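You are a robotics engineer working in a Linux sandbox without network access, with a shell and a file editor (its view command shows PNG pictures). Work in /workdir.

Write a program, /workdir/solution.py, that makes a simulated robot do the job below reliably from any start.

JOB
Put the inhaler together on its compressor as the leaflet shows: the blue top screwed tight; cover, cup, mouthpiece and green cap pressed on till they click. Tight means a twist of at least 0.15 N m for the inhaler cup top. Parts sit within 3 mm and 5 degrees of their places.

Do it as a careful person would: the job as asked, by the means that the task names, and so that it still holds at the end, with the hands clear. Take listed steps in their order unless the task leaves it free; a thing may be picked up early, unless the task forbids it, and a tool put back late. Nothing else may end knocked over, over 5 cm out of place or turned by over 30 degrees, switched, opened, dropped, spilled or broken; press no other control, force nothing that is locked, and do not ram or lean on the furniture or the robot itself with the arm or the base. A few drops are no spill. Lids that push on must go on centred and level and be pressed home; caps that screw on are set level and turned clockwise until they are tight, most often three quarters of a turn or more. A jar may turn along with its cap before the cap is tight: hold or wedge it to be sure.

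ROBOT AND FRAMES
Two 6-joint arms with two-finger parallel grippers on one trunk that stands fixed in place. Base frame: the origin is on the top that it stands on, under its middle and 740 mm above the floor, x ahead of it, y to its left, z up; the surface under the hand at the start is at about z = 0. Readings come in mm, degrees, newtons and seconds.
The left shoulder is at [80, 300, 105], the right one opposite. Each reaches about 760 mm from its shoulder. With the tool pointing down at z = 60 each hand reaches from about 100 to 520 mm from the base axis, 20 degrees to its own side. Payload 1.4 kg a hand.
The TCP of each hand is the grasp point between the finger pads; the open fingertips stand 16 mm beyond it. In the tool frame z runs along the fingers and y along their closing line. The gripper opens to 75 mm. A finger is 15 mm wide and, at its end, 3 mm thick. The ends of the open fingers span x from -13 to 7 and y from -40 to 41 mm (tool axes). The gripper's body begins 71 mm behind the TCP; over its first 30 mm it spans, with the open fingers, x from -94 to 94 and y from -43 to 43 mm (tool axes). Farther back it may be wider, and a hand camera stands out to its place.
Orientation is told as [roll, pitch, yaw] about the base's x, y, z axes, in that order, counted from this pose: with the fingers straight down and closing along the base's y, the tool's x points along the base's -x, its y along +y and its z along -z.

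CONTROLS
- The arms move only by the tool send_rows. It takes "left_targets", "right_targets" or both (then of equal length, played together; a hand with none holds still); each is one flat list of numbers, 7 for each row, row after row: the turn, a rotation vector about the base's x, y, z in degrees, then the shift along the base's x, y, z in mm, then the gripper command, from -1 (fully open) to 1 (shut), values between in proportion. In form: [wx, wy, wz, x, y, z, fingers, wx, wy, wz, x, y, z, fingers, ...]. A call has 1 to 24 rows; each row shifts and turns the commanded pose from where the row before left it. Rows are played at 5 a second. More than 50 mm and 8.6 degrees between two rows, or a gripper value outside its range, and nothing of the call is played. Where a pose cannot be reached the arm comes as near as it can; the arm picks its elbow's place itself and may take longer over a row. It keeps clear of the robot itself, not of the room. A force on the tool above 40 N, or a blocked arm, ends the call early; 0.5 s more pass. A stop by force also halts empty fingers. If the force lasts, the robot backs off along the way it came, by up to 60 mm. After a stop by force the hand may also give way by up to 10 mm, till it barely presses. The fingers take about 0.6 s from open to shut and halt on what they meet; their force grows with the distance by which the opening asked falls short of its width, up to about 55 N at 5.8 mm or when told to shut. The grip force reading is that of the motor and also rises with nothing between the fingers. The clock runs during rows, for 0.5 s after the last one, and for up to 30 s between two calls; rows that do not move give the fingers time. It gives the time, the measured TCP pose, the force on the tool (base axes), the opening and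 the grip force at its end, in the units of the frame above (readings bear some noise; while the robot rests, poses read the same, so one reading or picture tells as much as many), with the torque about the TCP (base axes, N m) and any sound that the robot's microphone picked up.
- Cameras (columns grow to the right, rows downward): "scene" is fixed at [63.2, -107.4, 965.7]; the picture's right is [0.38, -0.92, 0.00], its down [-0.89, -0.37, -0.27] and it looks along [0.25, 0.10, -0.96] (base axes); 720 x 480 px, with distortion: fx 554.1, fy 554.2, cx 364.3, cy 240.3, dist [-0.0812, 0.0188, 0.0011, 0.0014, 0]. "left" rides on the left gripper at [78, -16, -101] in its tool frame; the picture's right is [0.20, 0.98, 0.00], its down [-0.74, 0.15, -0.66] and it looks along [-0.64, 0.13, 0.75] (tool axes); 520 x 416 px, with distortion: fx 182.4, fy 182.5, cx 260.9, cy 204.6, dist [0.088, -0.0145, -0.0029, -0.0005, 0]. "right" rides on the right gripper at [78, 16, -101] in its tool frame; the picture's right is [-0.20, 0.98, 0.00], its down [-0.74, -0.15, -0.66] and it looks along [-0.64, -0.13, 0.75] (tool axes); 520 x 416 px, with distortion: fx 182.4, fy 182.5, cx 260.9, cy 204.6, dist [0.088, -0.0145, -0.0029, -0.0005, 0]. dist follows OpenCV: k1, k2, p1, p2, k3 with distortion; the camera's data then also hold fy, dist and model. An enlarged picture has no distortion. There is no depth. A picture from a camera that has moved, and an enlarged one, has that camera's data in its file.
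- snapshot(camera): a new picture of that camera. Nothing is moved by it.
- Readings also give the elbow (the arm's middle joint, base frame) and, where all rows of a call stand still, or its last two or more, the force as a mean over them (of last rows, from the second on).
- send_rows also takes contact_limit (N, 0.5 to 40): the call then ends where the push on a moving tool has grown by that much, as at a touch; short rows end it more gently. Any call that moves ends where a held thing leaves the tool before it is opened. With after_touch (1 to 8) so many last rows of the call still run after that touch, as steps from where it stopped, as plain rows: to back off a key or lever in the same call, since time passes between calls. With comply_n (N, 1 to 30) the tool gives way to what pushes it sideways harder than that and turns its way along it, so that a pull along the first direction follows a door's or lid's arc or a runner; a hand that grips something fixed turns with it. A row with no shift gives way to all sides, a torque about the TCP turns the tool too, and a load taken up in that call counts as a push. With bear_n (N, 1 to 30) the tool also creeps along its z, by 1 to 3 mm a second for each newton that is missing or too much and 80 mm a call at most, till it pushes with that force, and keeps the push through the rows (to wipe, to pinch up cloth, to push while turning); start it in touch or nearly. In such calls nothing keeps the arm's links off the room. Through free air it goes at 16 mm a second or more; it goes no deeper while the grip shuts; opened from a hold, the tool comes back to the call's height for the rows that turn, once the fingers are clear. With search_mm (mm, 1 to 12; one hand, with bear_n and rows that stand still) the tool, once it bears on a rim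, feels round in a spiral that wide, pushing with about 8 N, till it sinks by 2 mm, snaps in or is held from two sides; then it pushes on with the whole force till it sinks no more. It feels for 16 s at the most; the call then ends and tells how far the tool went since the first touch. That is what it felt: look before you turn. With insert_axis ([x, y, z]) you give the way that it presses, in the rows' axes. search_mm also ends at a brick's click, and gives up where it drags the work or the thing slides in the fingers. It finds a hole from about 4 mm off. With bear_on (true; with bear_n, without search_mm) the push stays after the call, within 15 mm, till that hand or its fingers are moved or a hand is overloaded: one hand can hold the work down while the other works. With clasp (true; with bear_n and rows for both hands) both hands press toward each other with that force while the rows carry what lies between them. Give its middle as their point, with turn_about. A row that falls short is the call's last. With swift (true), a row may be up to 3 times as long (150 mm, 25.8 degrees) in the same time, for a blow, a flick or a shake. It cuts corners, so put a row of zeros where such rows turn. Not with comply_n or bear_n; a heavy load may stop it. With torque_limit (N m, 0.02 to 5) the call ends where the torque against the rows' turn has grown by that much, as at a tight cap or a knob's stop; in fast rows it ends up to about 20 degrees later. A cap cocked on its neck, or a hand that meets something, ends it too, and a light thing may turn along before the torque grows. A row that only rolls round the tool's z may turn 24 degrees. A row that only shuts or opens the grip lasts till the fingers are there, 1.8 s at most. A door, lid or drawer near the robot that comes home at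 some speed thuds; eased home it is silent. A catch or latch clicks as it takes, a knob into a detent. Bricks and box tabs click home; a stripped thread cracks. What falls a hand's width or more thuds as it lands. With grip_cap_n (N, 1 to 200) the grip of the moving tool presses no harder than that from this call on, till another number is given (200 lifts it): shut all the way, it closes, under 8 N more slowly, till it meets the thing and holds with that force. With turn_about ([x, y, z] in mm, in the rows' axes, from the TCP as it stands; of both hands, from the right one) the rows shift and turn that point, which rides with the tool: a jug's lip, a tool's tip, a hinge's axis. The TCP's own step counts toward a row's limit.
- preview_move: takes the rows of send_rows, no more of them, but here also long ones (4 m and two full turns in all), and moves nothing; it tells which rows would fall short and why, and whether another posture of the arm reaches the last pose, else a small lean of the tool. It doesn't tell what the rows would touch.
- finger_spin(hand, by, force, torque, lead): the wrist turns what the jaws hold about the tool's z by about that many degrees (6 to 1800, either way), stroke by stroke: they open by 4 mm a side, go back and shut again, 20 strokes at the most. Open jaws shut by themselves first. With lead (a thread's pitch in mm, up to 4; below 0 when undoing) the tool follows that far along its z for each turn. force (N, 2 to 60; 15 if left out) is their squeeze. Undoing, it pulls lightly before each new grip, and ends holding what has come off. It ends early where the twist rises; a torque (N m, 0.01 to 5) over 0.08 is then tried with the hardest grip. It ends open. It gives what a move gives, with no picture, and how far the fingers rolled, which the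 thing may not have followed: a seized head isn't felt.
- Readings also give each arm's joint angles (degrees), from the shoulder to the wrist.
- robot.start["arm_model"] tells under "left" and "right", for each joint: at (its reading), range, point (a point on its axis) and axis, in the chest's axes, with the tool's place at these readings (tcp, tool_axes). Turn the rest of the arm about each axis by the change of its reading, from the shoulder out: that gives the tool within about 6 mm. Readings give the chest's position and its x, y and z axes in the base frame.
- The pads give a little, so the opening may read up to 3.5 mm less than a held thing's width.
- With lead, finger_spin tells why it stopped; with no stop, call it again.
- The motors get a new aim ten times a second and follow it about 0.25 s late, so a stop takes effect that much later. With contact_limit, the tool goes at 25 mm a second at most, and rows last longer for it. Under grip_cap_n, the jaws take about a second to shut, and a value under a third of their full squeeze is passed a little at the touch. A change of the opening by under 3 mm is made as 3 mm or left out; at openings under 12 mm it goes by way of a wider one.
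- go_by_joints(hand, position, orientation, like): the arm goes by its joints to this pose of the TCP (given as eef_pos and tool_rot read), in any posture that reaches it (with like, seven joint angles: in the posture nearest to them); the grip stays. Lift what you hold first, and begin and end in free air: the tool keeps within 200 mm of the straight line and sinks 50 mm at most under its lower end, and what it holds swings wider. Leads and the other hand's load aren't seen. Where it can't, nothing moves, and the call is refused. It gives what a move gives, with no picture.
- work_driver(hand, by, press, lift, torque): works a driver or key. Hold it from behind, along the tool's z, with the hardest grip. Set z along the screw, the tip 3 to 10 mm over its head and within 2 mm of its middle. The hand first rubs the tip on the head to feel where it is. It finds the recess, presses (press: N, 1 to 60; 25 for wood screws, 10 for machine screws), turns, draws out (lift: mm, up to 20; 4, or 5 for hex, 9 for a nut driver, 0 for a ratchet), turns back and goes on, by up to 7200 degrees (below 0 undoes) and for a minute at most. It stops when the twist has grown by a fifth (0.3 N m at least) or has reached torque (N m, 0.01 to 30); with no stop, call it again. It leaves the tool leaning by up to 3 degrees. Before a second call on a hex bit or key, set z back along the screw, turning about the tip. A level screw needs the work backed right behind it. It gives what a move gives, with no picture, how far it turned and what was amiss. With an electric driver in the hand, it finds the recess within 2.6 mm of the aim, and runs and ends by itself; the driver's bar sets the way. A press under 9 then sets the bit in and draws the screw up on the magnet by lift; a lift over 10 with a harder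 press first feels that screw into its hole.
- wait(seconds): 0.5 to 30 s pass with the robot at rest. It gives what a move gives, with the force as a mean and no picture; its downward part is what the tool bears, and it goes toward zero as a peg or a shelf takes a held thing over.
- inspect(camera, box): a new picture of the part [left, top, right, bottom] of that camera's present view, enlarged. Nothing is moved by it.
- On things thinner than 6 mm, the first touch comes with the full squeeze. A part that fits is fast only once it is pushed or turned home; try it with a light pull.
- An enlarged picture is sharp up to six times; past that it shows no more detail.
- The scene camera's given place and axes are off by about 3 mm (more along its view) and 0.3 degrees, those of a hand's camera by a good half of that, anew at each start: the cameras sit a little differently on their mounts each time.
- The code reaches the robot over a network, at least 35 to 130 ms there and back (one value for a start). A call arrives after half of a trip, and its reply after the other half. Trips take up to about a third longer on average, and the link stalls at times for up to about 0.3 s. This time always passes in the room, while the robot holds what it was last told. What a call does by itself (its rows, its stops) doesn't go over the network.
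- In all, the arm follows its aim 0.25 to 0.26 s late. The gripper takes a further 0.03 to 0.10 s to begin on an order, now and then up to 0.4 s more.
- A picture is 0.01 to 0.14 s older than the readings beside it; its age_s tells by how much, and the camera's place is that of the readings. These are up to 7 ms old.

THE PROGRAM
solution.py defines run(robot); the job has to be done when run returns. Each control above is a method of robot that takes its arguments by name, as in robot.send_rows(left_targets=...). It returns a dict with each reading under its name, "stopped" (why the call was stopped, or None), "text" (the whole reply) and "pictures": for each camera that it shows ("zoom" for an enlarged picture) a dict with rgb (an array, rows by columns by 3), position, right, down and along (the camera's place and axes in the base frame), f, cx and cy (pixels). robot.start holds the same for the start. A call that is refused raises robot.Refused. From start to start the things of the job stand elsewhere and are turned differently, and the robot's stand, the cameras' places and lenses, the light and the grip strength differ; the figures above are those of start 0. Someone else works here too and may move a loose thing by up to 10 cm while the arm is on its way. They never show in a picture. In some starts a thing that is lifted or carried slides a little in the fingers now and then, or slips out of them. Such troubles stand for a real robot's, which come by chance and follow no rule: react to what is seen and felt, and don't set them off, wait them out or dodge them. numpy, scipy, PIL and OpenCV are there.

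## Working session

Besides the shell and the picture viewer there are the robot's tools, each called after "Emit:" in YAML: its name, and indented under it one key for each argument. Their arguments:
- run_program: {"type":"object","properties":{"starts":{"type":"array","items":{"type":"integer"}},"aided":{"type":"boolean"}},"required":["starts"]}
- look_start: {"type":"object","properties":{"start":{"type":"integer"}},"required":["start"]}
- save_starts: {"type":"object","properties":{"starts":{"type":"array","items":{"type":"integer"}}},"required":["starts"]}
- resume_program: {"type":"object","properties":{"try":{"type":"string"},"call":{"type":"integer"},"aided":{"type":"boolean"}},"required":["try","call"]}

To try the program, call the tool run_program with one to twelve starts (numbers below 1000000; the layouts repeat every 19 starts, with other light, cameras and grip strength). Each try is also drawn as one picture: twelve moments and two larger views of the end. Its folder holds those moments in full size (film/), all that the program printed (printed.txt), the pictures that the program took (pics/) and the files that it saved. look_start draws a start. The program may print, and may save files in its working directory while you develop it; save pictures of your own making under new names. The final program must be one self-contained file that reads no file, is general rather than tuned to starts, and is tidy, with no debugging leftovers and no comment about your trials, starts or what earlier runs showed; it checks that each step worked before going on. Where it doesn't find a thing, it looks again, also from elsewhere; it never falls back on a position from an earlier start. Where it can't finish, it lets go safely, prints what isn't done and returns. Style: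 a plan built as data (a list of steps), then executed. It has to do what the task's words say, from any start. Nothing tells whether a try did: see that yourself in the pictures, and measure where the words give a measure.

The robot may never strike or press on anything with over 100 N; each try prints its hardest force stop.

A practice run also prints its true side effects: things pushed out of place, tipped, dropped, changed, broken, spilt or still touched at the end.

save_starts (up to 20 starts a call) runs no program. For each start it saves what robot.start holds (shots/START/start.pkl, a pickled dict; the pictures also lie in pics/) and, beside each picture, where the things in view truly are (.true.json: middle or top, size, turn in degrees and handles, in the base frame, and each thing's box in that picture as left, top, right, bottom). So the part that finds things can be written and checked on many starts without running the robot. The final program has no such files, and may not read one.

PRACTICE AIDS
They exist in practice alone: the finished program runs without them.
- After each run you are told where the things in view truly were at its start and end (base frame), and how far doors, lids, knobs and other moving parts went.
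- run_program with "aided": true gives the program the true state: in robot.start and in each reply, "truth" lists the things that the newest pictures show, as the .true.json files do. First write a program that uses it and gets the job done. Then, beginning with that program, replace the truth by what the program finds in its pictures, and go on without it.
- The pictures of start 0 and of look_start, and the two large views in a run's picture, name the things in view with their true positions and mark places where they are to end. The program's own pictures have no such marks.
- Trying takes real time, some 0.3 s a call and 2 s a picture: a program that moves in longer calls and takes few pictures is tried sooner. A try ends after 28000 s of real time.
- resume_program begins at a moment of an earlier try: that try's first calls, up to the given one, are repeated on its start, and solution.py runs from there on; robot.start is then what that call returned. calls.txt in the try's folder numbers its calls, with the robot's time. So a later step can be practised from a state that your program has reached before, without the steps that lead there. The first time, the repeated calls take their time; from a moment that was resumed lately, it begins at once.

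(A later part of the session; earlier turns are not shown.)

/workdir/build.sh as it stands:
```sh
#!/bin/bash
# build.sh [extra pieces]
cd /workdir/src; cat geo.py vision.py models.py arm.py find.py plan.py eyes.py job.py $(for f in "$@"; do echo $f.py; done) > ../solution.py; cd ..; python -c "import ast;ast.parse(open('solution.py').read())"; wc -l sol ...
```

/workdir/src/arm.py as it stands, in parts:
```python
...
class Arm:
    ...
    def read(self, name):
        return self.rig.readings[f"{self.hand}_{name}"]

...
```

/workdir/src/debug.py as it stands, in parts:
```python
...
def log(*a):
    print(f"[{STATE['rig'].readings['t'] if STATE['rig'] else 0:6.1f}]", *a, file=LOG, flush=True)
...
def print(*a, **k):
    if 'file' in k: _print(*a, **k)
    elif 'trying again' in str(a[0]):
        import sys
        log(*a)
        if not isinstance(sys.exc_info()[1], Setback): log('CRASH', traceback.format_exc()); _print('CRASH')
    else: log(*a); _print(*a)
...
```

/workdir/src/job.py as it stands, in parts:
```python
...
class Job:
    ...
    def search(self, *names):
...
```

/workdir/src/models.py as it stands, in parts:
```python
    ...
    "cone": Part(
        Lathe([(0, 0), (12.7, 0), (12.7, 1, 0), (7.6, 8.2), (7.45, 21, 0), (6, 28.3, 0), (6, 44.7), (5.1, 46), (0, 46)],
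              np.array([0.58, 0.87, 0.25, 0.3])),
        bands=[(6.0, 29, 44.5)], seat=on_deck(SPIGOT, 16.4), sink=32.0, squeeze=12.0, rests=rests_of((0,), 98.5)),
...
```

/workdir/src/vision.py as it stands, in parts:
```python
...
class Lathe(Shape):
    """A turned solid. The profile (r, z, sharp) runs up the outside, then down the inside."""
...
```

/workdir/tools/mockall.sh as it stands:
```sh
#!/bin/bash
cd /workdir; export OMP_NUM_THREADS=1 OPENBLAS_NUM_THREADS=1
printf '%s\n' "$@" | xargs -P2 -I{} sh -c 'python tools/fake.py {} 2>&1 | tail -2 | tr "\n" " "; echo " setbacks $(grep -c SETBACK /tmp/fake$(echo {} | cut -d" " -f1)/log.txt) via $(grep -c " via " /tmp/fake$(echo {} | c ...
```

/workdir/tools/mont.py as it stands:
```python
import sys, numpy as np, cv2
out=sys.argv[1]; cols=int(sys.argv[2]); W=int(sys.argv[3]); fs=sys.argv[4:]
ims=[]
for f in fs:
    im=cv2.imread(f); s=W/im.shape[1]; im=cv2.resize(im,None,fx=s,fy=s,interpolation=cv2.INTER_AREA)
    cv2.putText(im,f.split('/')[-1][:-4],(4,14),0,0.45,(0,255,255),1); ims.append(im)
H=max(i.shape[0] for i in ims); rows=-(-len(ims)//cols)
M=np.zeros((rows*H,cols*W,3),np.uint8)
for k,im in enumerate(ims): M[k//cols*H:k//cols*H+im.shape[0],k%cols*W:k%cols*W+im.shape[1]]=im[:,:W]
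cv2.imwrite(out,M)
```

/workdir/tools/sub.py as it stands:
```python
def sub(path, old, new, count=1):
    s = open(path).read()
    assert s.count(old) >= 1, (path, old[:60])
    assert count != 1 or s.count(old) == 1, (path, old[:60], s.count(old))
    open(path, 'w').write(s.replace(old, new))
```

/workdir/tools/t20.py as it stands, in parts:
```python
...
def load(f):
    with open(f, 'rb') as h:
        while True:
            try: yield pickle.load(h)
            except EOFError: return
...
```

```bash
cd /workdir && python - <<'EOF' 2>&1 | tail -40
import re,glob,numpy as np,collections
np.set_printoptions(precision=1,suppress=True)
for pat in ('028_*','034_*','035_*'):
    for d in sorted(glob.glob('/workdir/runs/'+pat)):
        E=[];pl='';G=[]
        for l in open(d+'/log.txt'):
            m=re.search(r'seat cone miss .*ERR (\S+) (\S+) (\S+) truetilt (\d+)',l)
            if m: E.append([float(m.group(k)) for k in (1,2,3,4)])
            m=re.search(r'plan cone (\w+) final .*(alpha \d+ h \d+)',l)
            if m: pl=m.group(1)[0]+' '+m.group(2); G=[]
            m=re.search(r'  grip cone sup \S+ n \d+ \[([^\]]*)\]',l)
            if m: G.append(np.array(m.group(1).split(),float))
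        if E: print(d[14:],pl,len(E),np.median(E,0),'gripsum',np.sum(G,0))
EOF
```

```text
028_start64 l alpha 28 h 51 5 [ 0.6 -0.1 -1.8  3. ] gripsum [-0.8 -0.9  0.7]
028_start76 l alpha 30 h 49 4 [ 1.6 -0.4 -2.2  2. ] gripsum [-1.2  0.8  6.1]
028_start78 l alpha 28 h 53 3 [ 1.7  0.8 -2.6  3. ] gripsum [-0.1  0.7  0.1]
028_start79 r alpha 30 h 49 4 [-0.1 -0.1 -1.4  0. ] gripsum [-1.6 -0.8  1.6]
028_start80 l alpha 20 h 54 5 [ 0.5  0.  -2.5  1. ] gripsum [-0.1  0.5  1.3]
028_start81 l alpha 30 h 49 5 [ 1.1 -0.1 -1.8  1. ] gripsum [-0.7  2.9  2.9]
028_start82 l alpha 30 h 49 5 [ 0.1  0.  -2.2  1. ] gripsum [ 0.  -0.2  1.5]
028_start83 l alpha 30 h 49 3 [ 1.1  0.4 -2.7  3. ] gripsum [-1.2  0.4  4.1]
028_start85 l alpha 31 h 52 3 [ 0.2  0.4 -2.5  1. ] gripsum [-1.   1.2  0.5]
028_start86 l alpha 30 h 49 5 [ 1.4 -0.3 -2.8  3. ] gripsum [-0.7  0.9  3.3]
028_start87 l alpha 30 h 49 5 [ 0.6 -0.3 -1.9  0. ] gripsum [-1.4 -0.2  2. ]
028_start89 l alpha 30 h 49 5 [ 0.7  0.3 -1.6  3. ] gripsum [-0.3  1.9  2.1]
034_start100 l alpha 30 h 49 5 [ 0.4 -0.2 -1.7  1. ] gripsum [-2.5  0.5  2.2]
034_start102 l alpha 30 h 49 2 [ 1.3  0.4 -2.   3. ] gripsum [-1.6  0.8  3.5]
034_start103 l alpha 29 h 52 3 [ 1.7  0.2 -2.2  3. ] gripsum [-0.9  0.   0.9]
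034_start105 l alpha 31 h 54 5 [ 0.2 -0.4 -2.4  0. ] gripsum [-0.9  1.9  0.8]
034_start108 l alpha 27 h 52 4 [ 0.6  0.6 -2.1  3.5] gripsum [-0.1 -1.7 -0.2]
034_start67 l alpha 30 h 49 5 [ 0.5 -0.3 -2.4  1. ] gripsum [-2.7  1.1  2.7]
035_start103 l alpha 28 h 53 4 [ 1.4  0.2 -2.6  3. ] gripsum [-1.   0.5  1.5]
035_start53 l alpha 30 h 49 5 [-0.3 -0.4 -1.9  0. ] gripsum [-2.   1.5  2.6]
035_start81 l alpha 30 h 49 5 [ 0.  -0.5 -2.   0. ] gripsum [0.3 0.2 3. ]
035_start90 r alpha 30 h 49 4 [ 1.5  0.2 -3.   3. ] gripsum [-1.8 -0.6  4.2]
035_start91 l alpha 31 h 52 5 [ 0.6 -0.4 -2.3  0. ] gripsum [ 0.3 -1.1  0.3]
035_start92 r alpha 30 h 49 3 [ 1.7 -0.1 -2.5  3. ] gripsum [-0.7 -0.4  2.3]
035_start93 l alpha 58 h 48 16 [ 3.   0.2 -1.7  3. ] gripsum [ 2.8  0.1 -6.3]
035_start94 r alpha 38 h 51 5 [ 2.8 -0.7 -3.   2. ] gripsum [0.1 0.2 2.1]
```

```bash
cd /workdir && python - <<'EOF' 2>&1 | tail -40
import re,glob,numpy as np,collections
np.set_printoptions(precision=1,suppress=True)
for name in 'filter cover cup cone top mouthpiece cap'.split():
    rows=[]
    for d in sorted(glob.glob('/workdir/runs/028_*')+glob.glob('/workdir/runs/03[45]_*')):
        E=[];al=0
        for l in list(open(d+'/log.txt'))+[f'plan {name} x final alpha 0 h 0']:
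            m=re.search(rf'seat {name} miss .*ERR (\S+) (\S+) (\S+) truetilt (\d+)',l)
            if m: E.append([float(m.group(k)) for k in (1,2,3,4)])
            m=re.search(rf'plan {name} (\w+) final .*alpha (\d+) h',l)
            if m:
                if E: rows.append((al,*np.median(E,0)))
                E=[]; al=float(m.group(2))
    R=np.array(rows)
    print(name,len(R),*[f"| a{lo}-{hi} n{m.sum()} {R[m,1:4].mean(0)}±{R[m,1:4].std(0)}" for lo,hi in((0,25),(25,45),(45,180)) for m in [(R[:,0]>=lo)&(R[:,0]<hi)] if m.any()])
EOF
ls runs/035_start92/pics | wc -l; grep -n "grip cone" runs/035_start9[23]/log.txt | grep ov | cut -c1-200
```

```text
filter 28 | a0-25 n21 [ 0.2  0.1 -1.3]±[0.6 0.5 1.3] | a45-180 n7 [ 0.2 -0.2 -0.4]±[0.3 0.1 0.2]
cover 26 | a0-25 n22 [ 0.2 -0.  -0.6]±[0.3 0.4 0.3] | a25-45 n4 [-0.5 -0.5 -0.5]±[0.3 0.2 0.2]
cup 29 | a45-180 n29 [-0.2 -0.  -0.4]±[0.6 0.4 0.5]
cone 27 | a0-25 n1 [ 0.5  0.  -2.5]±[0. 0. 0.] | a25-45 n24 [ 0.9 -0.  -2.2]±[0.7 0.4 0.4] | a45-180 n2 [ 3.1  0.1 -1.5]±[0.1 0.1 0.3]
top 26 | a0-25 n1 [-1.  -0.4 -0.4]±[0. 0. 0.] | a25-45 n13 [ 0.3 -0.  -1.2]±[0.3 0.4 0.3] | a45-180 n12 [-0.1  0.  -0.9]±[0.6 0.3 0.3]
mouthpiece 30 | a25-45 n2 [-0.1  0.  -0.1]±[0.3 0.5 0.2] | a45-180 n28 [-0.1  0.1  0.5]±[0.6 0.4 0.3]
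cap 26 | a25-45 n24 [ 0.4  0.4 -0.2]±[0.8 0.7 0.6] | a45-180 n2 [-0.1 -0.1  0.1]±[1.  0.1 0.2]
338
runs/035_start92/log.txt:135:[ 335.8]   grip cone sup 0.55/0.55/0.55 n 128 [-1.1 -0.8  1.9] [ 0.7 -2.5 -0.4] op 10.8 23.8 ov079
runs/035_start93/log.txt:117:[ 271.7]   grip cone sup 0.58/0.58/0.58 n 124 [-0.6  0.7  3. ] [-1.1 -1.7  1.3] op 11.0 9.0 ov069
```

```bash
cd /workdir && python tools/mont.py /tmp/m.png 2 700 runs/035_start92/ov079.jpg runs/035_start93/ov069.jpg
```

```text
(no output)
```

View /tmp/m.png

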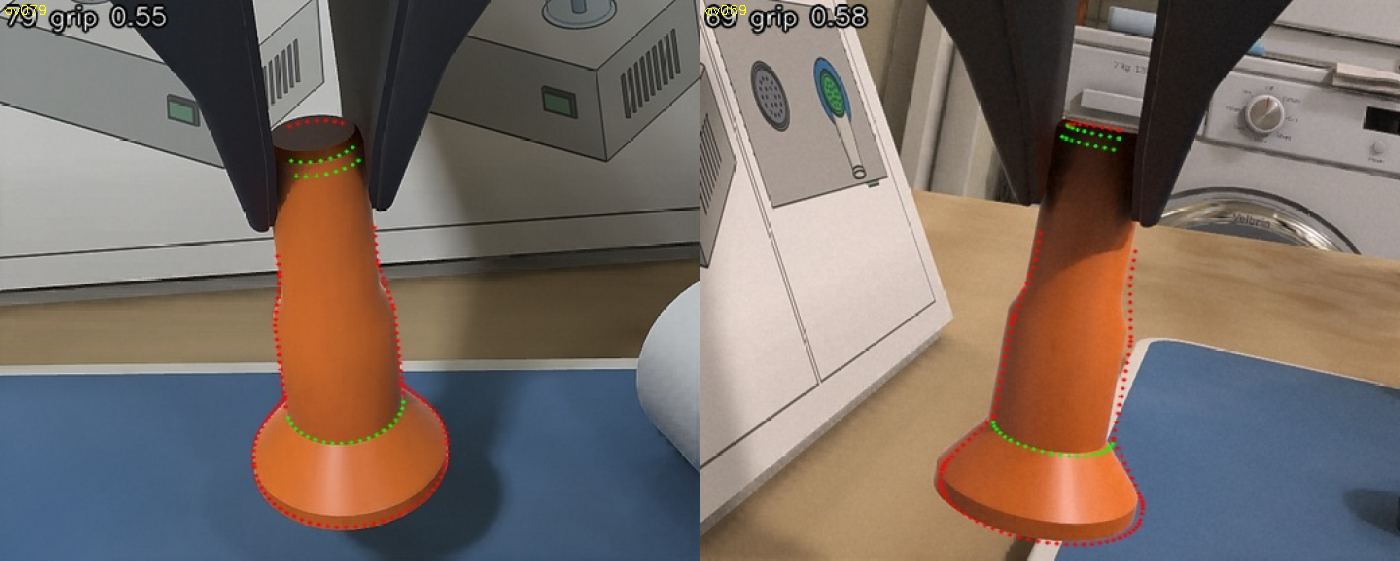

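```bash
cd /workdir && python - <<'EOF'
import json,glob,collections,numpy as np
S=collections.defaultdict(collections.Counter)
for f in glob.glob('shots/*/pics/000_scene.true.json'):
    j=json.load(open(f)); j=j if isinstance(j,list) else j.get('things',j)
    for o in j: S[o['name']][tuple(o.get('size',()))]+=1
for k,v in S.items(): print(k,v.most_common(3))
EOF
grep -h "grip cone" runs/03[45]_*/log.txt | sed 's/.* op //' | awk '{print $1, int($2/4)*4}' | sort | uniq -c | sort -k1nr | head -8
```

```text
inhaler compressor [((170.0, 110.0, 81.0), 59)]
felt air filter [((19.0, 19.0, 22.0), 59)]
mist jet cone [((25.0, 25.0, 46.0), 59)]
air filter cover [((37.0, 37.0, 26.0), 59)]
inhaler medicine cup [((38.0, 38.0, 48.0), 59)]
inhaler cup top [((44.0, 44.0, 42.0), 59)]
inhaler mouthpiece [((29.0, 66.0, 46.0), 59)]
air valve cap [((29.0, 29.0, 13.0), 58)]
blue work board [((530.0, 270.0, 21.0), 59)]
inhaler leaflet [((420.0, 193.0, 265.0), 59)]
     15 11.0 8
     11 10.8 20
     11 10.9 16
     11 10.9 8
      6 10.9 12
      6 10.9 20
      6 11.0 20
      6 11.1 12
```

```bash
cd /workdir && cat > /tmp/e.py <<'EOF'
exec(open('/workdir/tools/sub.py').read())
sub('src/models.py','''Lathe([(0, 0), (12.7, 0), (12.7, 1, 0), (7.6, 8.2), (7.45, 21, 0), (6, 28.3, 0), (6, 44.7), (5.1, 46), (0, 46)],
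              np.array([0.58, 0.87, 0.25, 0.3])),''','''Lathe([(0, 0), (12.5, 0), (12.5, 1, 0), (7.5, 8.2), (7.33, 21, 0), (5.9, 28.3, 0), (5.9, 44.7), (5, 46),
               (0, 46)], np.array([0.58, 0.87, 0.25, 0.3])),''')
EOF
python /tmp/e.py && ./build.sh debug && tools/mockall.sh 0 7
```

```text
2482 solution.py
The inhaler is put together. layout 0: 381 s, 191 calls, real 39 s  setbacks 1 via 2
The inhaler is put together. layout 7: 477 s, 219 calls, real 47 s  setbacks 1 via 3
```

Emit:
run_program:
  starts: [93,95,96,97,98,99]
  aided: true

```text
start 93: the program ran to its end; ended at 985 s after 549 calls; force stops 0; side effects: none; picture: runs/036_start93/film.png
truly, at the start (base frame, mm): inhaler compressor middle [337.0, 4.0, 49.0], turned -92.0 degrees; felt air filter middle [250.0, 157.0, 19.0], turned -76.0 degrees; mist jet cone middle [465.0, -86.0, 31.0], turned 66.0 degrees; air filter cover middle [317.0, 132.0, 21.0], turned 61.0 degrees; inhaler medicine cup middle [249.0, -127.0, 27.0], turned 72.0 degrees; inhaler cup top middle [366.0, -256.0, 29.0], turned 167.0 degrees; inhaler mouthpiece middle [319.0, -164.0, 20.0], turned -153.0 degrees; air valve cap middle [229.0, 347.0, 7.0], turned -10.0 degrees; blue work board middle [337.0, 4.0, 11.0], turned -92.0 degrees; inhaler leaflet middle [612.0, -39.0, 133.0], turned -92.0 degrees
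truly, at the end (base frame, mm): inhaler compressor middle [337.0, 4.0, 49.0], turned -92.0 degrees; mist jet cone middle [335.0, -36.0, 115.0], turned 111.0 degrees; air filter cover middle [339.0, 50.0, 89.0], turned -61.0 degrees; inhaler medicine cup middle [335.0, -36.0, 100.0], turned 166.0 degrees; inhaler cup top middle [335.0, -36.0, 136.0], turned -177.0 degrees; inhaler mouthpiece middle [317.0, -35.0, 164.0], turned -93.0 degrees; air valve cap middle [335.0, -36.0, 185.0], turned 139.0 degrees
truly, parts that move: left sliding door slides from 0 (shut) to 519 (open) mm: 519 at the start, 519 to 519 on the way, 519 at the end
The inhaler is put together.

start 95: the program ran to its end; ended at 1077 s after 643 calls; force stops 0; side effects: none; picture: runs/036_start95/film.png
truly, at the start (base frame, mm): inhaler compressor middle [418.0, -25.0, 49.0], turned 89.0 degrees; felt air filter middle [185.0, 12.0, 9.0], turned -91.0 degrees; mist jet cone middle [352.0, 183.0, 31.0], turned -60.0 degrees; air filter cover middle [290.0, 127.0, 21.0], turned 45.0 degrees; inhaler medicine cup middle [286.0, -98.0, 27.0], turned -12.0 degrees; inhaler cup top middle [369.0, -220.0, 29.0], turned -138.0 degrees; inhaler mouthpiece middle [371.0, -152.0, 31.0], turned -94.0 degrees; air valve cap middle [265.0, 263.0, 15.0], turned 148.0 degrees; blue work board middle [335.0, 11.0, 11.0], turned -94.0 degrees; inhaler leaflet middle [614.0, -44.0, 133.0], turned -88.0 degrees
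truly, at the end (base frame, mm): inhaler compressor middle [418.0, -25.0, 49.0], turned 89.0 degrees; mist jet cone middle [419.0, 15.0, 115.0], turned 14.0 degrees; air filter cover middle [417.0, -71.0, 89.0], turned -17.0 degrees; inhaler medicine cup middle [419.0, 15.0, 100.0], turned -178.0 degrees; inhaler cup top middle [419.0, 15.0, 136.0], turned -124.0 degrees; inhaler mouthpiece middle [438.0, 15.0, 164.0], turned 89.0 degrees; air valve cap middle [419.0, 15.0, 185.0], turned 140.0 degrees
truly, parts that move: left sliding door slides from 0 (shut) to 519 (open) mm: 519 at the start, 519 to 519 on the way, 519 at the end
The inhaler is put together.

start 96: the program ran to its end; ended at 973 s after 534 calls; force stops 0; side effects: none; picture: runs/036_start96/film.png
truly, at the start (base frame, mm): inhaler compressor middle [385.0, -127.0, 49.0], turned -164.0 degrees; felt air filter middle [301.0, 12.0, 19.0], turned -45.0 degrees; mist jet cone middle [447.0, 13.0, 31.0], turned 7.0 degrees; air filter cover middle [229.0, 129.0, 21.0], turned -143.0 degrees; inhaler medicine cup middle [256.0, -292.0, 27.0], turned -2.0 degrees; inhaler cup top middle [446.0, -337.0, 29.0], turned -67.0 degrees; inhaler mouthpiece middle [374.0, -240.0, 20.0], turned 23.0 degrees; air valve cap middle [218.0, 202.0, 7.0], turned -61.0 degrees; blue work board middle [335.0, -103.0, 11.0], turned -92.0 degrees; inhaler leaflet middle [598.0, -125.0, 133.0], turned -91.0 degrees
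truly, at the end (base frame, mm): inhaler compressor middle [385.0, -126.0, 49.0], turned -164.0 degrees; air filter cover middle [429.0, -113.0, 89.0], turned 173.0 degrees; inhaler medicine cup middle [346.0, -137.0, 100.0], turned -62.0 degrees; inhaler cup top middle [346.0, -137.0, 136.0], turned -70.0 degrees; inhaler mouthpiece middle [342.0, -119.0, 164.0], turned -165.0 degrees; air valve cap middle [346.0, -137.0, 185.0], turned -86.0 degrees
truly, parts that move: left sliding door slides from 0 (shut) to 519 (open) mm: 519 at the start, 519 to 519 on the way, 519 at the end
The inhaler is put together.

start 97: the program ran to its end; ended at 979 s after 572 calls; force stops 0; side effects: none; picture: runs/036_start97/film.png
truly, at the start (base frame, mm): inhaler compressor middle [408.0, 136.0, 49.0], turned 92.0 degrees; felt air filter middle [265.0, 87.0, 19.0], turned 27.0 degrees; mist jet cone middle [429.0, 14.0, 31.0], turned 126.0 degrees; air filter cover middle [447.0, 333.0, 21.0], turned -165.0 degrees; inhaler medicine cup middle [228.0, -117.0, 27.0], turned -14.0 degrees; inhaler cup top middle [429.0, -139.0, 29.0], turned 35.0 degrees; inhaler mouthpiece middle [324.0, 42.0, 20.0], turned -75.0 degrees; air valve cap middle [205.0, 408.0, 7.0], turned -35.0 degrees; blue work board middle [335.0, 93.0, 11.0], turned -88.0 degrees; inhaler leaflet middle [595.0, 97.0, 133.0], turned -90.0 degrees
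truly, at the end (base frame, mm): inhaler compressor middle [408.0, 136.0, 49.0], turned 92.0 degrees; mist jet cone middle [407.0, 176.0, 115.0], turned 173.0 degrees; air filter cover middle [410.0, 90.0, 89.0], turned 121.0 degrees; inhaler medicine cup middle [407.0, 176.0, 100.0], turned -160.0 degrees; inhaler cup top middle [407.0, 176.0, 136.0], turned 80.0 degrees; inhaler mouthpiece middle [426.0, 176.0, 164.0], turned 91.0 degrees; air valve cap middle [407.0, 176.0, 185.0], turned -31.0 degrees
truly, parts that move: left sliding door slides from 0 (shut) to 519 (open) mm: 519 at the start, 519 to 519 on the way, 519 at the end
The inhaler is put together.

start 98: the program ran to its end; ended at 1209 s after 653 calls; force stops 0; side effects: none; picture: runs/036_start98/film.png
truly, at the start (base frame, mm): inhaler compressor middle [339.0, -90.0, 49.0], turned -90.0 degrees; felt air filter middle [226.0, 105.0, 19.0], turned -16.0 degrees; mist jet cone middle [437.0, -48.0, 31.0], turned 152.0 degrees; air filter cover middle [225.0, -162.0, 21.0], turned -70.0 degrees; inhaler medicine cup middle [216.0, -48.0, 27.0], turned -64.0 degrees; inhaler cup top middle [437.0, -353.0, 29.0], turned 173.0 degrees; inhaler mouthpiece middle [442.0, -280.0, 20.0], turned 113.0 degrees; air valve cap middle [116.0, 164.0, 7.0], turned 158.0 degrees; blue work board middle [339.0, -90.0, 11.0], turned -90.0 degrees; inhaler leaflet middle [602.0, -31.0, 133.0], turned -88.0 degrees
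truly, at the end (base frame, mm): inhaler compressor middle [339.0, -90.0, 49.0], turned -90.0 degrees; felt air filter middle [339.0, -44.0, 87.0], turned 36.0 degrees; air filter cover middle [339.0, -44.0, 89.0], turned -176.0 degrees; inhaler medicine cup middle [339.0, -130.0, 100.0], turned -117.0 degrees; inhaler cup top middle [339.0, -130.0, 136.0], turned -80.0 degrees; inhaler mouthpiece middle [321.0, -130.0, 164.0], turned -90.0 degrees; air valve cap middle [339.0, -130.0, 185.0], turned 38.0 degrees
truly, parts that move: left sliding door slides from 0 (shut) to 519 (open) mm: 519 at the start, 519 to 519 on the way, 519 at the end
The inhaler is put together.

start 99: the program ran to its end; ended at 1090 s after 581 calls; force stops 0; side effects: none; picture: runs/036_start99/film.png
truly, at the start (base frame, mm): inhaler compressor middle [339.0, 60.0, 49.0], turned -90.0 degrees; felt air filter middle [305.0, 176.0, 19.0], turned 175.0 degrees; mist jet cone middle [435.0, 170.0, 31.0], turned 171.0 degrees; air filter cover middle [228.0, 193.0, 21.0], turned 66.0 degrees; inhaler medicine cup middle [188.0, 146.0, 22.0], turned 112.0 degrees; inhaler cup top middle [375.0, -203.0, 29.0], turned 58.0 degrees; inhaler mouthpiece middle [454.0, 17.0, 20.0], turned 167.0 degrees; air valve cap middle [206.0, 334.0, 11.0], turned -179.0 degrees; blue work board middle [339.0, 60.0, 11.0], turned -90.0 degrees; inhaler leaflet middle [614.0, 53.0, 133.0], turned -91.0 degrees
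truly, at the end (base frame, mm): inhaler compressor middle [339.0, 60.0, 49.0], turned -90.0 degrees; mist jet cone middle [339.0, 21.0, 115.0], turned -68.0 degrees; air filter cover middle [340.0, 106.0, 89.0], turned 172.0 degrees; inhaler medicine cup middle [339.0, 20.0, 100.0], turned -112.0 degrees; inhaler cup top middle [339.0, 20.0, 136.0], turned 58.0 degrees; inhaler mouthpiece middle [321.0, 20.0, 163.0], turned -90.0 degrees; air valve cap middle [339.0, 20.0, 185.0], turned 47.0 degrees
truly, parts that move: left sliding door slides from 0 (shut) to 519 (open) mm: 519 at the start, 519 to 519 on the way, 519 at the end
The inhaler is put together.
```

```bash
cd /workdir && for d in runs/036_*; do echo "$d setbacks $(grep SETBACK $d/log.txt | grep -vc torque) via $(grep -c ' via ' $d/log.txt) twists $(grep '  twist' $d/log.txt | awk '{for(i=1;i<=NF;i++) if($i=="twist") printf "%s ", $(i+1)}' | rev | cut -c1-16 | rev) cone: $(grep 'plan cone.*final' $d/log.txt | tail -1 | grep -o 'alpha [0-9]*') $(grep -c 'seat cone miss' $d/log.txt) $(grep 'seat cone miss' $d/log.txt | tail -1 | grep -o 'ERR.*')"; done; grep -h SETBACK runs/036_*/log.txt | grep -v torque | cut -c1-160; awk 'length>120' <(cat src/{geo,vision,models,arm,find,plan,eyes,job}.py) | wc -l; cat src/plan.py
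```

```text
runs/036_start93 setbacks 0 via 3 twists  cone: alpha 50 5 ERR 0.9 0.5 -1.6 truetilt 1
runs/036_start95 setbacks 1 via 2 twists  cone: alpha 30 2 ERR 0.2 -0.2 -1.1 truetilt 4
runs/036_start96 setbacks 2 via 0 twists  cone: alpha 30 4 ERR -0.6 -0.2 -0.3 truetilt 0
runs/036_start97 setbacks 0 via 1 twists  cone: alpha 20 5 ERR -0.2 0.2 -1.1 truetilt 3
runs/036_start98 setbacks 2 via 3 twists  cone: alpha 30 5 ERR -0.5 0.2 -0.1 truetilt 1
runs/036_start99 setbacks 1 via 0 twists  cone: alpha 30 5 ERR -0.8 -0.2 0.8 truetilt 1
[1012.3] SETBACK the cap can't be lined up
[ 228.9] SETBACK the right arm stopped: stopped in row 7 (right hand): the held thing left the tool
[ 232.2] SETBACK the cup isn't in the hand
[ 136.1] SETBACK no way to take the cover to its place
[ 251.3] SETBACK no way to take the cover to its place
[ 137.7] SETBACK the cover isn't in the hand
0


# ---------------------------------------------------------------- planning holds and ways

STANDOFF, HOVER, GAPE, FULL_PUSH = 42.0, 12.0, 12.0, 24.0
FINGER_ENDS = np.array([(7.0, 0, 16), (-6.0, 0, 16)])
STEP = 15
TURNS = pose(spin(2, np.arange(0.0, 360.0, STEP)))


def dislike(value, needed, ample):
    """Nothing where a margin is ample, rising steeply to where it is just enough, and endless below that."""
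    lack = np.clip((ample - value) / (ample - needed), 0, 1)
    return np.where(value < needed, np.inf, lack ** 2 + 3 * lack ** 8)


def pad_margin(points):
    """How far points in the tool's frame lie within the outline of the finger pads."""
    x, z = points[..., 0], points[..., 2]
    return np.min([7 - x, 16 - z, (x + 19 - 0.875 * z) / 1.33, z + 12], 0)


Holds = namedtuple("Holds", "name tools widths costs")


@functools.cache
def holds_of(name):
    """The ways to hold a part across its axis. tools[k, turn] are in the part's frame."""
    part = PARTS[name]
    found, stoutest = [], max(band[0] for band in part.bands)
    for (radius, low, high), lean in itertools.product(part.bands, range(-170, 181, 10)):
        R, wall = tool_axes(0, lean), np.outer(np.arange(low + 0.5, high - 0.5, 0.5), UP)
        for height in np.arange(low - 12, high + 16, np.clip((high - low) / 12, 1.0, 3.0 if part.round else 1.5)):
            tcps = corners(np.arange(-14, 15.0), [0], [height])
            touch = np.min([np.clip((pad_margin((wall - tcps[:, None] + UP * off) @ R) - 0.5) / 4, 0, 1).sum(1) * 0.5
                            for off in (-1.5, 1.5)], 0)
            beyond = ((tcps[:, None] + FINGER_ENDS @ R.T)[..., 0] * np.sign(lean)).max(1)
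            touch *= (beyond < 0.73 * stoutest) | (abs(R[0, 2]) < 0.6)
            k = np.argmax(np.minimum(touch, 13) - 0.12 * np.abs(tcps[:, 0] + 3 * R[0, 0]))
            if touch[k] > 1.0:
                found.append((pose(R, tcps[k]), 2 * radius, 1.5 * dislike(touch[k], 0.0, 11.0)))
    for s, beyond in itertools.product((1, -1) if part.length else (), (0.45 * stoutest, 0.7 * stoutest)):
        found.append((pose(axes((1, 0, 0), (0, s, 0)), (beyond - 16, 0, part.length / 2)), part.length, 1.0))
    tools, widths, costs = map(np.array, zip(*found))
    tools, costs = TURNS @ tools[:, None], costs[:, None]

    def room(opened, off=0.0):
        middles = hand_middles("left", tools[:, :1] if part.round else tools, widths[:, None] + opened)
        return (part.shape.depth(middles + UP * off) - HAND_BALLS["left"][:, 3]).min(-1) + np.zeros(len(TURNS))

    costs = costs + np.where((room(0.0) < -0.3) | (room(part.play) < 1.5), np.inf, 0.0)
    costs += 0.8 * sum(np.minimum(room(0.0, off), room(0.0, -off)) < -0.3 for off in (1.0, 2.0))
    costs += 0.0 if part.round else dislike(room(part.play), 0.5, 4.5)
    usable = np.isfinite(costs).any(1)
    return Holds(name, tools[usable], widths[usable], costs[usable])


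def holds_with(held):
    """The ways to hold a part, and as the last of them the way that it is held now."""
    name, tools, widths, costs = holds_of(held.name)
    now = np.where(PARTS[name].round | (np.arange(len(TURNS)) == 0), 6.0, np.inf)
    return Holds(name, np.vstack([tools, [TURNS @ inv(held.grip)]]), np.r_[widths, held.width], np.vstack([costs, now]))


def robot_room(arm, points):
    """Distance from points to the robot's pole, its feet and its other arm."""
    other = arm.rig.arms[OTHER[arm.hand]]
    T, joints, _ = chain(other.hand, other.q)
    rods = [(np.zeros(3), UP * 1000, 30), (np.zeros(3), UP, 55),
            *((foot * (1, 1, 0), foot, 45) for foot in FOOT.values()),
            (joints[1], joints[2], 48), (joints[2], joints[3], 48), (joints[3], joints[4], 45),
            (joints[4], apply(T, (-35, 0, -70)), 62), (apply(T, (-20, 0, -70)), apply(T, (0, 0, -10)), 45),
            (joints[4], apply(T, (88, 0, -105)), 38)]
    return np.min([off_segment(points, a, b) - radius for a, b, radius in rods], 0)


def clearance(world, arm, q, width, skip=()):
    """The room left round the fingertips and round the rest of the arm, for many postures."""
    T, joints, _ = chain(arm.hand, q + arm.error[:6])
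    hand, links = hand_middles(arm.hand, T, width) + arm.error[6:], LINK_BALLS[6:, :6] @ joints
    radii = np.r_[HAND_BALLS[arm.hand][:, 3], LINK_BALLS[6:, 6]]
    room = world.room(np.concatenate([hand, links], -2), skip) - radii
    bulk = hand[:, FINGERTIPS - 2:]
    own = np.minimum(robot_room(arm, bulk), off_segment(bulk, joints[:, None, 1], joints[:, None, 2]) - 45)
    own = np.concatenate([own, robot_room(arm, links[:, 3:]) - 10], 1) - np.r_[radii[FINGERTIPS - 2:-8], radii[-5:]]
    return room[:, :FINGERTIPS].min(1), np.minimum(room[:, FINGERTIPS:].min(1), own.min(1) - 8)


def camera_height(tool):
    return tool[..., 2, :] @ (78.0, 0.0, -101.0, 1.0)


def lift_for(world, name, P):
    """How far a part at pose P has to be lifted to come free."""
    x, y, z = apply(inv(world.seat(name)), P[:3, 3])
    return max(25.0, PARTS[name].clear + HOVER - z) if math.hypot(x, y) < 15 and z > -15 else 25.0


def strain(world, arm, holds, P, costs, lift, give=0.0):
    """The costs of the holds, grown by how awkward each is for a part at pose P; endless where the arm can't.

    give takes so much off the room that the hand needs.
    """
    name, part = holds.name, PARTS[holds.name]
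    tools = P @ holds.tools
    slope = np.abs(tools[..., 2, 1])
    cost = np.where((slope < 0.45) & (tools[..., 2, 2] < 0.1), costs + 8 * slope ** 2, np.inf)

    def add(judge):
        live = np.isfinite(cost)
        if live.any():
            cost[live] += judge(tools[live], np.broadcast_to(holds.widths[:, None], live.shape)[live])

    def reach(T, _):
        q = arm.joints_at(T)
        postures = np.array([q, arm.joints_at(backed(T, STANDOFF)), arm.joints_at(shifted(T, UP * lift))])
        bend = np.maximum(postures[..., 2] - JOINT_LOW[2], 0)
        spare = np.minimum(joint_room(postures) + [[0], [2], [2]], bend ** 2 / 110).min(0)
        if arm.held or world.shunned:  # then what is barely in reach has to do
            spare = np.maximum(spare, 2.5 * (spare > 0.5))
        toll = dislike(spare, 2.5, 14.0) + 0.4 * (1 + T[:, 2, 2])
        if P[2, 3] > DECK - 6:
            eye = camera_height(T) - DECK
            toll += dislike(eye, -70.0, 30.0) + 1.2 * np.clip((15 - eye) / 30, 0, 1)
        for failed in world.shunned:
            alike = np.clip((np.einsum("nij,ij->n", T[:, :3, :3], failed[:3, :3]) - 2.6) / 0.4, 0, 1)
            toll += 1.2 * alike * (np.linalg.norm(T[:, :3, 3] - failed[:3, 3], axis=1) < 90)
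        return toll

    def room(opened, back, needed):
        def judge(T, width):
            tips, rest = clearance(world, arm, arm.joints_at(backed(T, back)), np.minimum(width + opened, 75), (name,))
            return (dislike(tips, needed - give / 2, needed + 6.0) + dislike(rest, 2.5 - give, 24.0)) / 2
        return judge

    for judge in (reach, room(part.play, 0.0, -0.5), room(0.0 if arm.held else -2.5, 0.0, -0.5),
                  room(part.play, STANDOFF / 2, 1.5), room(part.play + GAPE, STANDOFF, 1.5)):
        add(judge)
    return cost


def push_strain(arm, tools):
    """How hard it is for the soft joints to press straight down with the tool at these poses."""
    q = arm.joints_at(tools)
    lead = lead_for(arm.hand, q, -UP * FULL_PUSH)
    most = np.abs(lead).max(-1)
    return dislike(joint_room(q + lead), -6.0, 8.0) + dislike(38 - most, 0.0, 30.0) + most / 40


def swept(cost, steps):
    """The worst that each hold meets while its part is turned clockwise on its seat by some steps."""
    return np.max([np.roll(cost, k, -1) for k in range(steps + 1)], 0)


def free_spots(world, name, count=4):
    """Roomy, flat places for setting a part down on its way."""
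    grid = corners(np.arange(170.0, 430.0, 10.0), np.arange(-260.0, 261.0, 10.0), [0]).reshape(26, 53, 3)
    room = np.min([np.minimum(SHAPES[n].depth(apply(inv(T), grid + UP * 20)), 90) for n, T in world.places.items()
                   if n not in (name, "board", "plates")], 0)
    score = np.where(np.abs(world.inside_board(grid)) > PARTS[name].shape.radius + 8, room, 0)
    spots = [grid[i, j] for value, i, j in peaks(score - 0.06 * np.abs(grid[..., 1]), count, 9) if value > 35]
    return [spot + UP * world.level(spot) for spot in spots]


class Move(namedtuple("Move", "arm width start pick goal final sweep", defaults=[0.0])):
    """A part goes from start to goal, taken with the tool at pick. final: no further hold is needed."""

    def has_slid(self, far=7.0, wide=10.0):
        """Whether the part sits otherwise in the fingers than this move counts on."""
        held, planned = self.arm.held, inv(self.start) @ self.pick
        return self.final and held.unseen or np.any(np.greater(gap(inv(held.grip), planned), (far, wide)))


def table_stops(world, name, rests):
    """The poses in which a part may be set down on its way, in these ways to lie."""
    part = PARTS[name]
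    for spot, (R, height, _) in itertools.product(free_spots(world, name), rests):
        for yaw in range(0, 360, 360 if part.round and abs(R[2, 2]) > 0.99 else 45):
            P = pose(spin(2, yaw) @ R, spot + UP * height)
            yield shifted(P, (spot - apply(P, part.shape.centre)) * (1, 1, 0))


def plan_drop(world, arm):
    """A move that gets a held part out of the hand: as low, and as near to a way to rest, as the hand can bring it."""
    held, part = arm.held, PARTS[arm.held.name]
    yaws, leans, spots = np.int_(corners(range(-180, 180, 30), range(-30, 91, 3), range(4))).T
    spots = np.resize(free_spots(world, held.name), (4, 3))[spots]
    tools, width = pose(tool_axes(yaws, leans)), held.width + part.play
    ups = (tools @ held.grip)[:, 2]
    part_low = (ups[:, :3] @ part.points.T).min(1) + ups[:, 3]
    hand_low = (hand_middles(arm.hand, tools, width)[..., 2] - HAND_BALLS[arm.hand][:, 3]).min(1) - 3.0
    tools = shifted(tools, spots - np.outer(np.minimum(part_low, hand_low), UP))
    tilts = [np.abs(np.arccos(np.clip(ups[:, 2], -1, 1)) - math.acos(R[2, 2])) if part.round
             else np.arccos(np.clip(ups[:, :3] @ R[2], -1, 1)) for R, _, steady in part.rests if steady]
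    q = arm.joints_at(tools)
    spare = np.minimum(joint_room(q), joint_room(arm.joints_at(backed(tools, STANDOFF))))
    cost = (np.maximum(part_low - hand_low, 0) / 3 + 4 * np.min(tilts, 0) + dislike(spare, 0.0, 20.0)
            + dislike(clearance(world, arm, q, width)[1], 0.0, 30.0))
    if not np.isfinite(cost.min()):
        raise Setback(f"no room to put the {held.name} down")
    return Move(arm, held.width, arm.tool @ held.grip, arm.tool, tools[cost.argmin()] @ held.grip, False)


def plan_move(world, arms, name):
    """The first move of the best series that takes a part to its seat, if need be with stops for a new hold.

    The part may arrive turned any way; the less it has to turn clockwise afterwards, the better.
    """
    holder = next((a for a, arm in enumerate(arms) if arm.held), None)
    if holder is not None and arms[holder].held.unseen:
        return plan_drop(world, arms[holder])
    holds = holds_of(name) if holder is None else holds_with(arms[holder].held)
    part, stop_cost = PARTS[name], 3.0 + world.handled[name] / 2
    steps = np.arange(len(TURNS))
    turning = np.where(steps < 23, steps / 10, 0.3) * (not part.round)

    def strains(P, costs=holds.costs, give=0.0):
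        return np.array([strain(world, arm, holds, P, costs, lift_for(world, name, P), give) for arm in arms])

    def merged(cost):
        return cost.min(-1, keepdims=True) if part.round else cost

    if holder is None:
        starts = [world.righted(name) @ flip for flip in part.flips]
        tables = [strains(P, give=4.0 * min(world.cramped[name], 3)) for P in starts]
    else:
        starts = [arms[holder].tool @ arms[holder].held.grip]
        tables = [np.full((len(arms), *holds.costs.shape), np.inf)]
        tables[0][holder, -1, 0] = 0.0
    stations, seat = starts + [world.seat(name)], len(starts)
    arrival = swept(strains(stations[seat], 0.0), part.stroke // STEP)
    if part.clicks and part.round:
        arrival += [push_strain(arm, stations[seat] @ holds.tools) for arm in arms]
    tables.append(holds.costs + np.min([np.roll(arrival, -k, -1) + turning[k] for k in steps], 0))
    taking, fitting = merged(np.min(tables[:seat], 0)), merged(tables[seat])
    steady, others = ([rest for rest in part.rests if rest[2] == likely] for likely in (1.0, 0.0))
    for rests, bearable in (([], taking.min() + fitting.min() + 2 * stop_cost), (steady, np.inf), (others, np.inf)):
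        stations += table_stops(world, name, rests)
        tables += [strains(P) for P in stations[len(tables):]]
        flat = np.array([merged(table).ravel() for table in tables])
        legs = np.array([(row + flat).min(1) for row in flat]) + stop_cost
        left, following = dijkstra(np.where(np.isfinite(legs), legs, 0), indices=seat, return_predecessors=True)
        if left[:seat].min() < bearable:
            break
    start = np.argmin(left[:seat])
    to = following[start]
    if to < seat and holder is not None:
        return plan_drop(world, arms[holder])
    if to < seat:
        world.forget(name)
        world.cramped[name] += 1
        raise Setback(f"no way to take the {name} to its place")
    a, k, both = np.unravel_index(np.argmin(flat[start] + flat[to]), fitting.shape)
    first, last = (tables[s][a, k].argmin() if part.round else both for s in (start, to))
    if to == seat:
        last = np.argmin(arrival[a, k] + np.roll(turning, first))
    pick, place = stations[start] @ holds.tools[k, first], stations[to] @ holds.tools[k, last]
    goal = place @ inv(pick) @ stations[start]
    return Move(arms[a], holds.widths[k], stations[start], pick, goal, to == seat)


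def plan_turn(world, arms, name):
    """A hold from above on a part that stands on its seat, for the first of the strokes that turn it clockwise.

    For a part that clicks, the push counts as one more step after the last turn.
    """
    part, holds, P = PARTS[name], holds_of(name), world.righted(name)
    if not world.stands(name, part.sink + 3):
        raise Setback(f"the {name} sits askew")
    way = 195.0 if part.stroke else (world.yaw_left(name, P) + 20) % 360 - 20
    needed = max(0, math.ceil((way - 4) / STEP))
    stout = np.where(np.isclose(holds.widths, 2 * part.bands[0][0]), 0.0, np.inf)[:, None]
    home = pose(P[:3, :3], world.seat(name)[:3, 3])
    strains = np.array([strain(world, arm, holds, home, stout, part.sink) for arm in arms])
    pushing = np.roll([push_strain(arm, home @ holds.tools) for arm in arms], needed, -1)
    own, last = holds.costs + 2.5 * part.clicks * (1 + holds.tools[..., 2, 2]), needed + part.clicks

    def costs(begin, end):
        return own + np.roll(swept(strains, min(end, needed) - begin), begin, -1) + (pushing if end > needed else 0)

    to_come = 0.35 * np.arange(last, -1, -1.0)
    for begin in () if part.stroke else range(last - 1, 0, -1):
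        to_come[begin] = 2.0 + min(costs(begin, end).min() + to_come[end] for end in range(begin + 1, last + 1))
    total, steps = min((costs(0, end).min() + to_come[end], end) for end in range(1, last + 1))
    if not np.isfinite(total):
        raise Setback(f"no way to take hold of the {name} on its seat")
    a, k, first = np.unravel_index(np.argmin(costs(0, steps)), strains.shape)
    sweep = STEP * steps if steps < needed else way
    return Move(arms[a], holds.widths[k], P, P @ holds.tools[k, first], turned(P, -UP * sweep, P[:3, 3]),
                steps == last, sweep)


def route(world, arm, goal, wanted=22.0):
    """Corners of a way through free air to a posture, with whatever the hand holds."""
    start, skip = arm.q, (arm.held.name,) if arm.held else ()
    weights = np.array([1.3, 1.2, 1.0, 0.7, 0.6, 0.4])
    if joint_room(goal) < -1.5:
        raise Setback(f"out of the {arm.hand} arm's reach")

    def room(q):
        tips, rest = clearance(world, arm, q, arm.width if not arm.held else arm.held.width, skip)
        if arm.held:
            T = arm.tool_at(q) @ arm.held.grip
            points = PARTS[arm.held.name].points[::4] @ np.swapaxes(T[:, :3, :3], 1, 2) + T[:, None, :3, 3]
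            tips = np.minimum(tips, world.room(points, skip).min(1))
        return np.min([tips, rest, arm.tool_at(q)[:, 2, 3] - 75], 0)

    ends = np.array([start, goal])
    end_room, end_places = room(ends), arm.tool_at(ends)[:, :3, 3]

    def free(q):
        away = np.linalg.norm(arm.tool_at(q)[:, None, :3, 3] - end_places, axis=-1)
        return room(q) >= np.minimum(wanted, (end_room - 3.0 + wanted / 60 * np.maximum(away - 8, 0)).min(1))

    rng = np.random.default_rng(1)
    nodes = start + (goal - start) * rng.choice([0, 0, 0.25, 0.5, 0.75, 1, 1], (500, 1))
    nodes = nodes + rng.normal(size=nodes.shape) * rng.choice([6, 14, 28], (500, 1)) - (0, 8, 4, 4, 0, 0)
    nodes = np.vstack([arm.joints_at(shifted(arm.tool_at(ends), UP * rise)) for rise in (30, 60, 100)] + [nodes])
    nodes = np.clip(nodes, JOINT_LOW + 3, JOINT_HIGH - 3)
    nodes = np.vstack([ends, nodes[free(nodes)][:160]])
    lengths = np.linalg.norm((nodes[:, None] - nodes) * weights, axis=-1) + 12.0
    checked = set()
    for _ in range(400):
        _, following = dijkstra(lengths, indices=1, return_predecessors=True)
        path = [0]
        while path[-1] > 1 or len(path) == 1:
            path.append(following[path[-1]])
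        if path[-1] < 0:
            break
        for a, b in zip(path, path[1:]):
            if (a, b) not in checked and not free(np.linspace(nodes[a], nodes[b], int(lengths[a, b] / 1.5))).all():
                lengths[a, b] = lengths[b, a] = 0
                break
            checked.add((a, b))
        else:
            return nodes[path[1:]]
    if wanted > 5:
        return route(world, arm, goal, wanted / 2)
    raise Setback(f"no free way for the {arm.hand} arm")bash: rev: command not found
bash: rev: command not found
bash: rev: command not found
bash: rev: command not found
bash: rev: command not found
bash: rev: command not found
bash: rev: command not found
bash: rev: command not found
bash: rev: command not found
bash: rev: command not found
bash: rev: command not found
bash: rev: command not found
```

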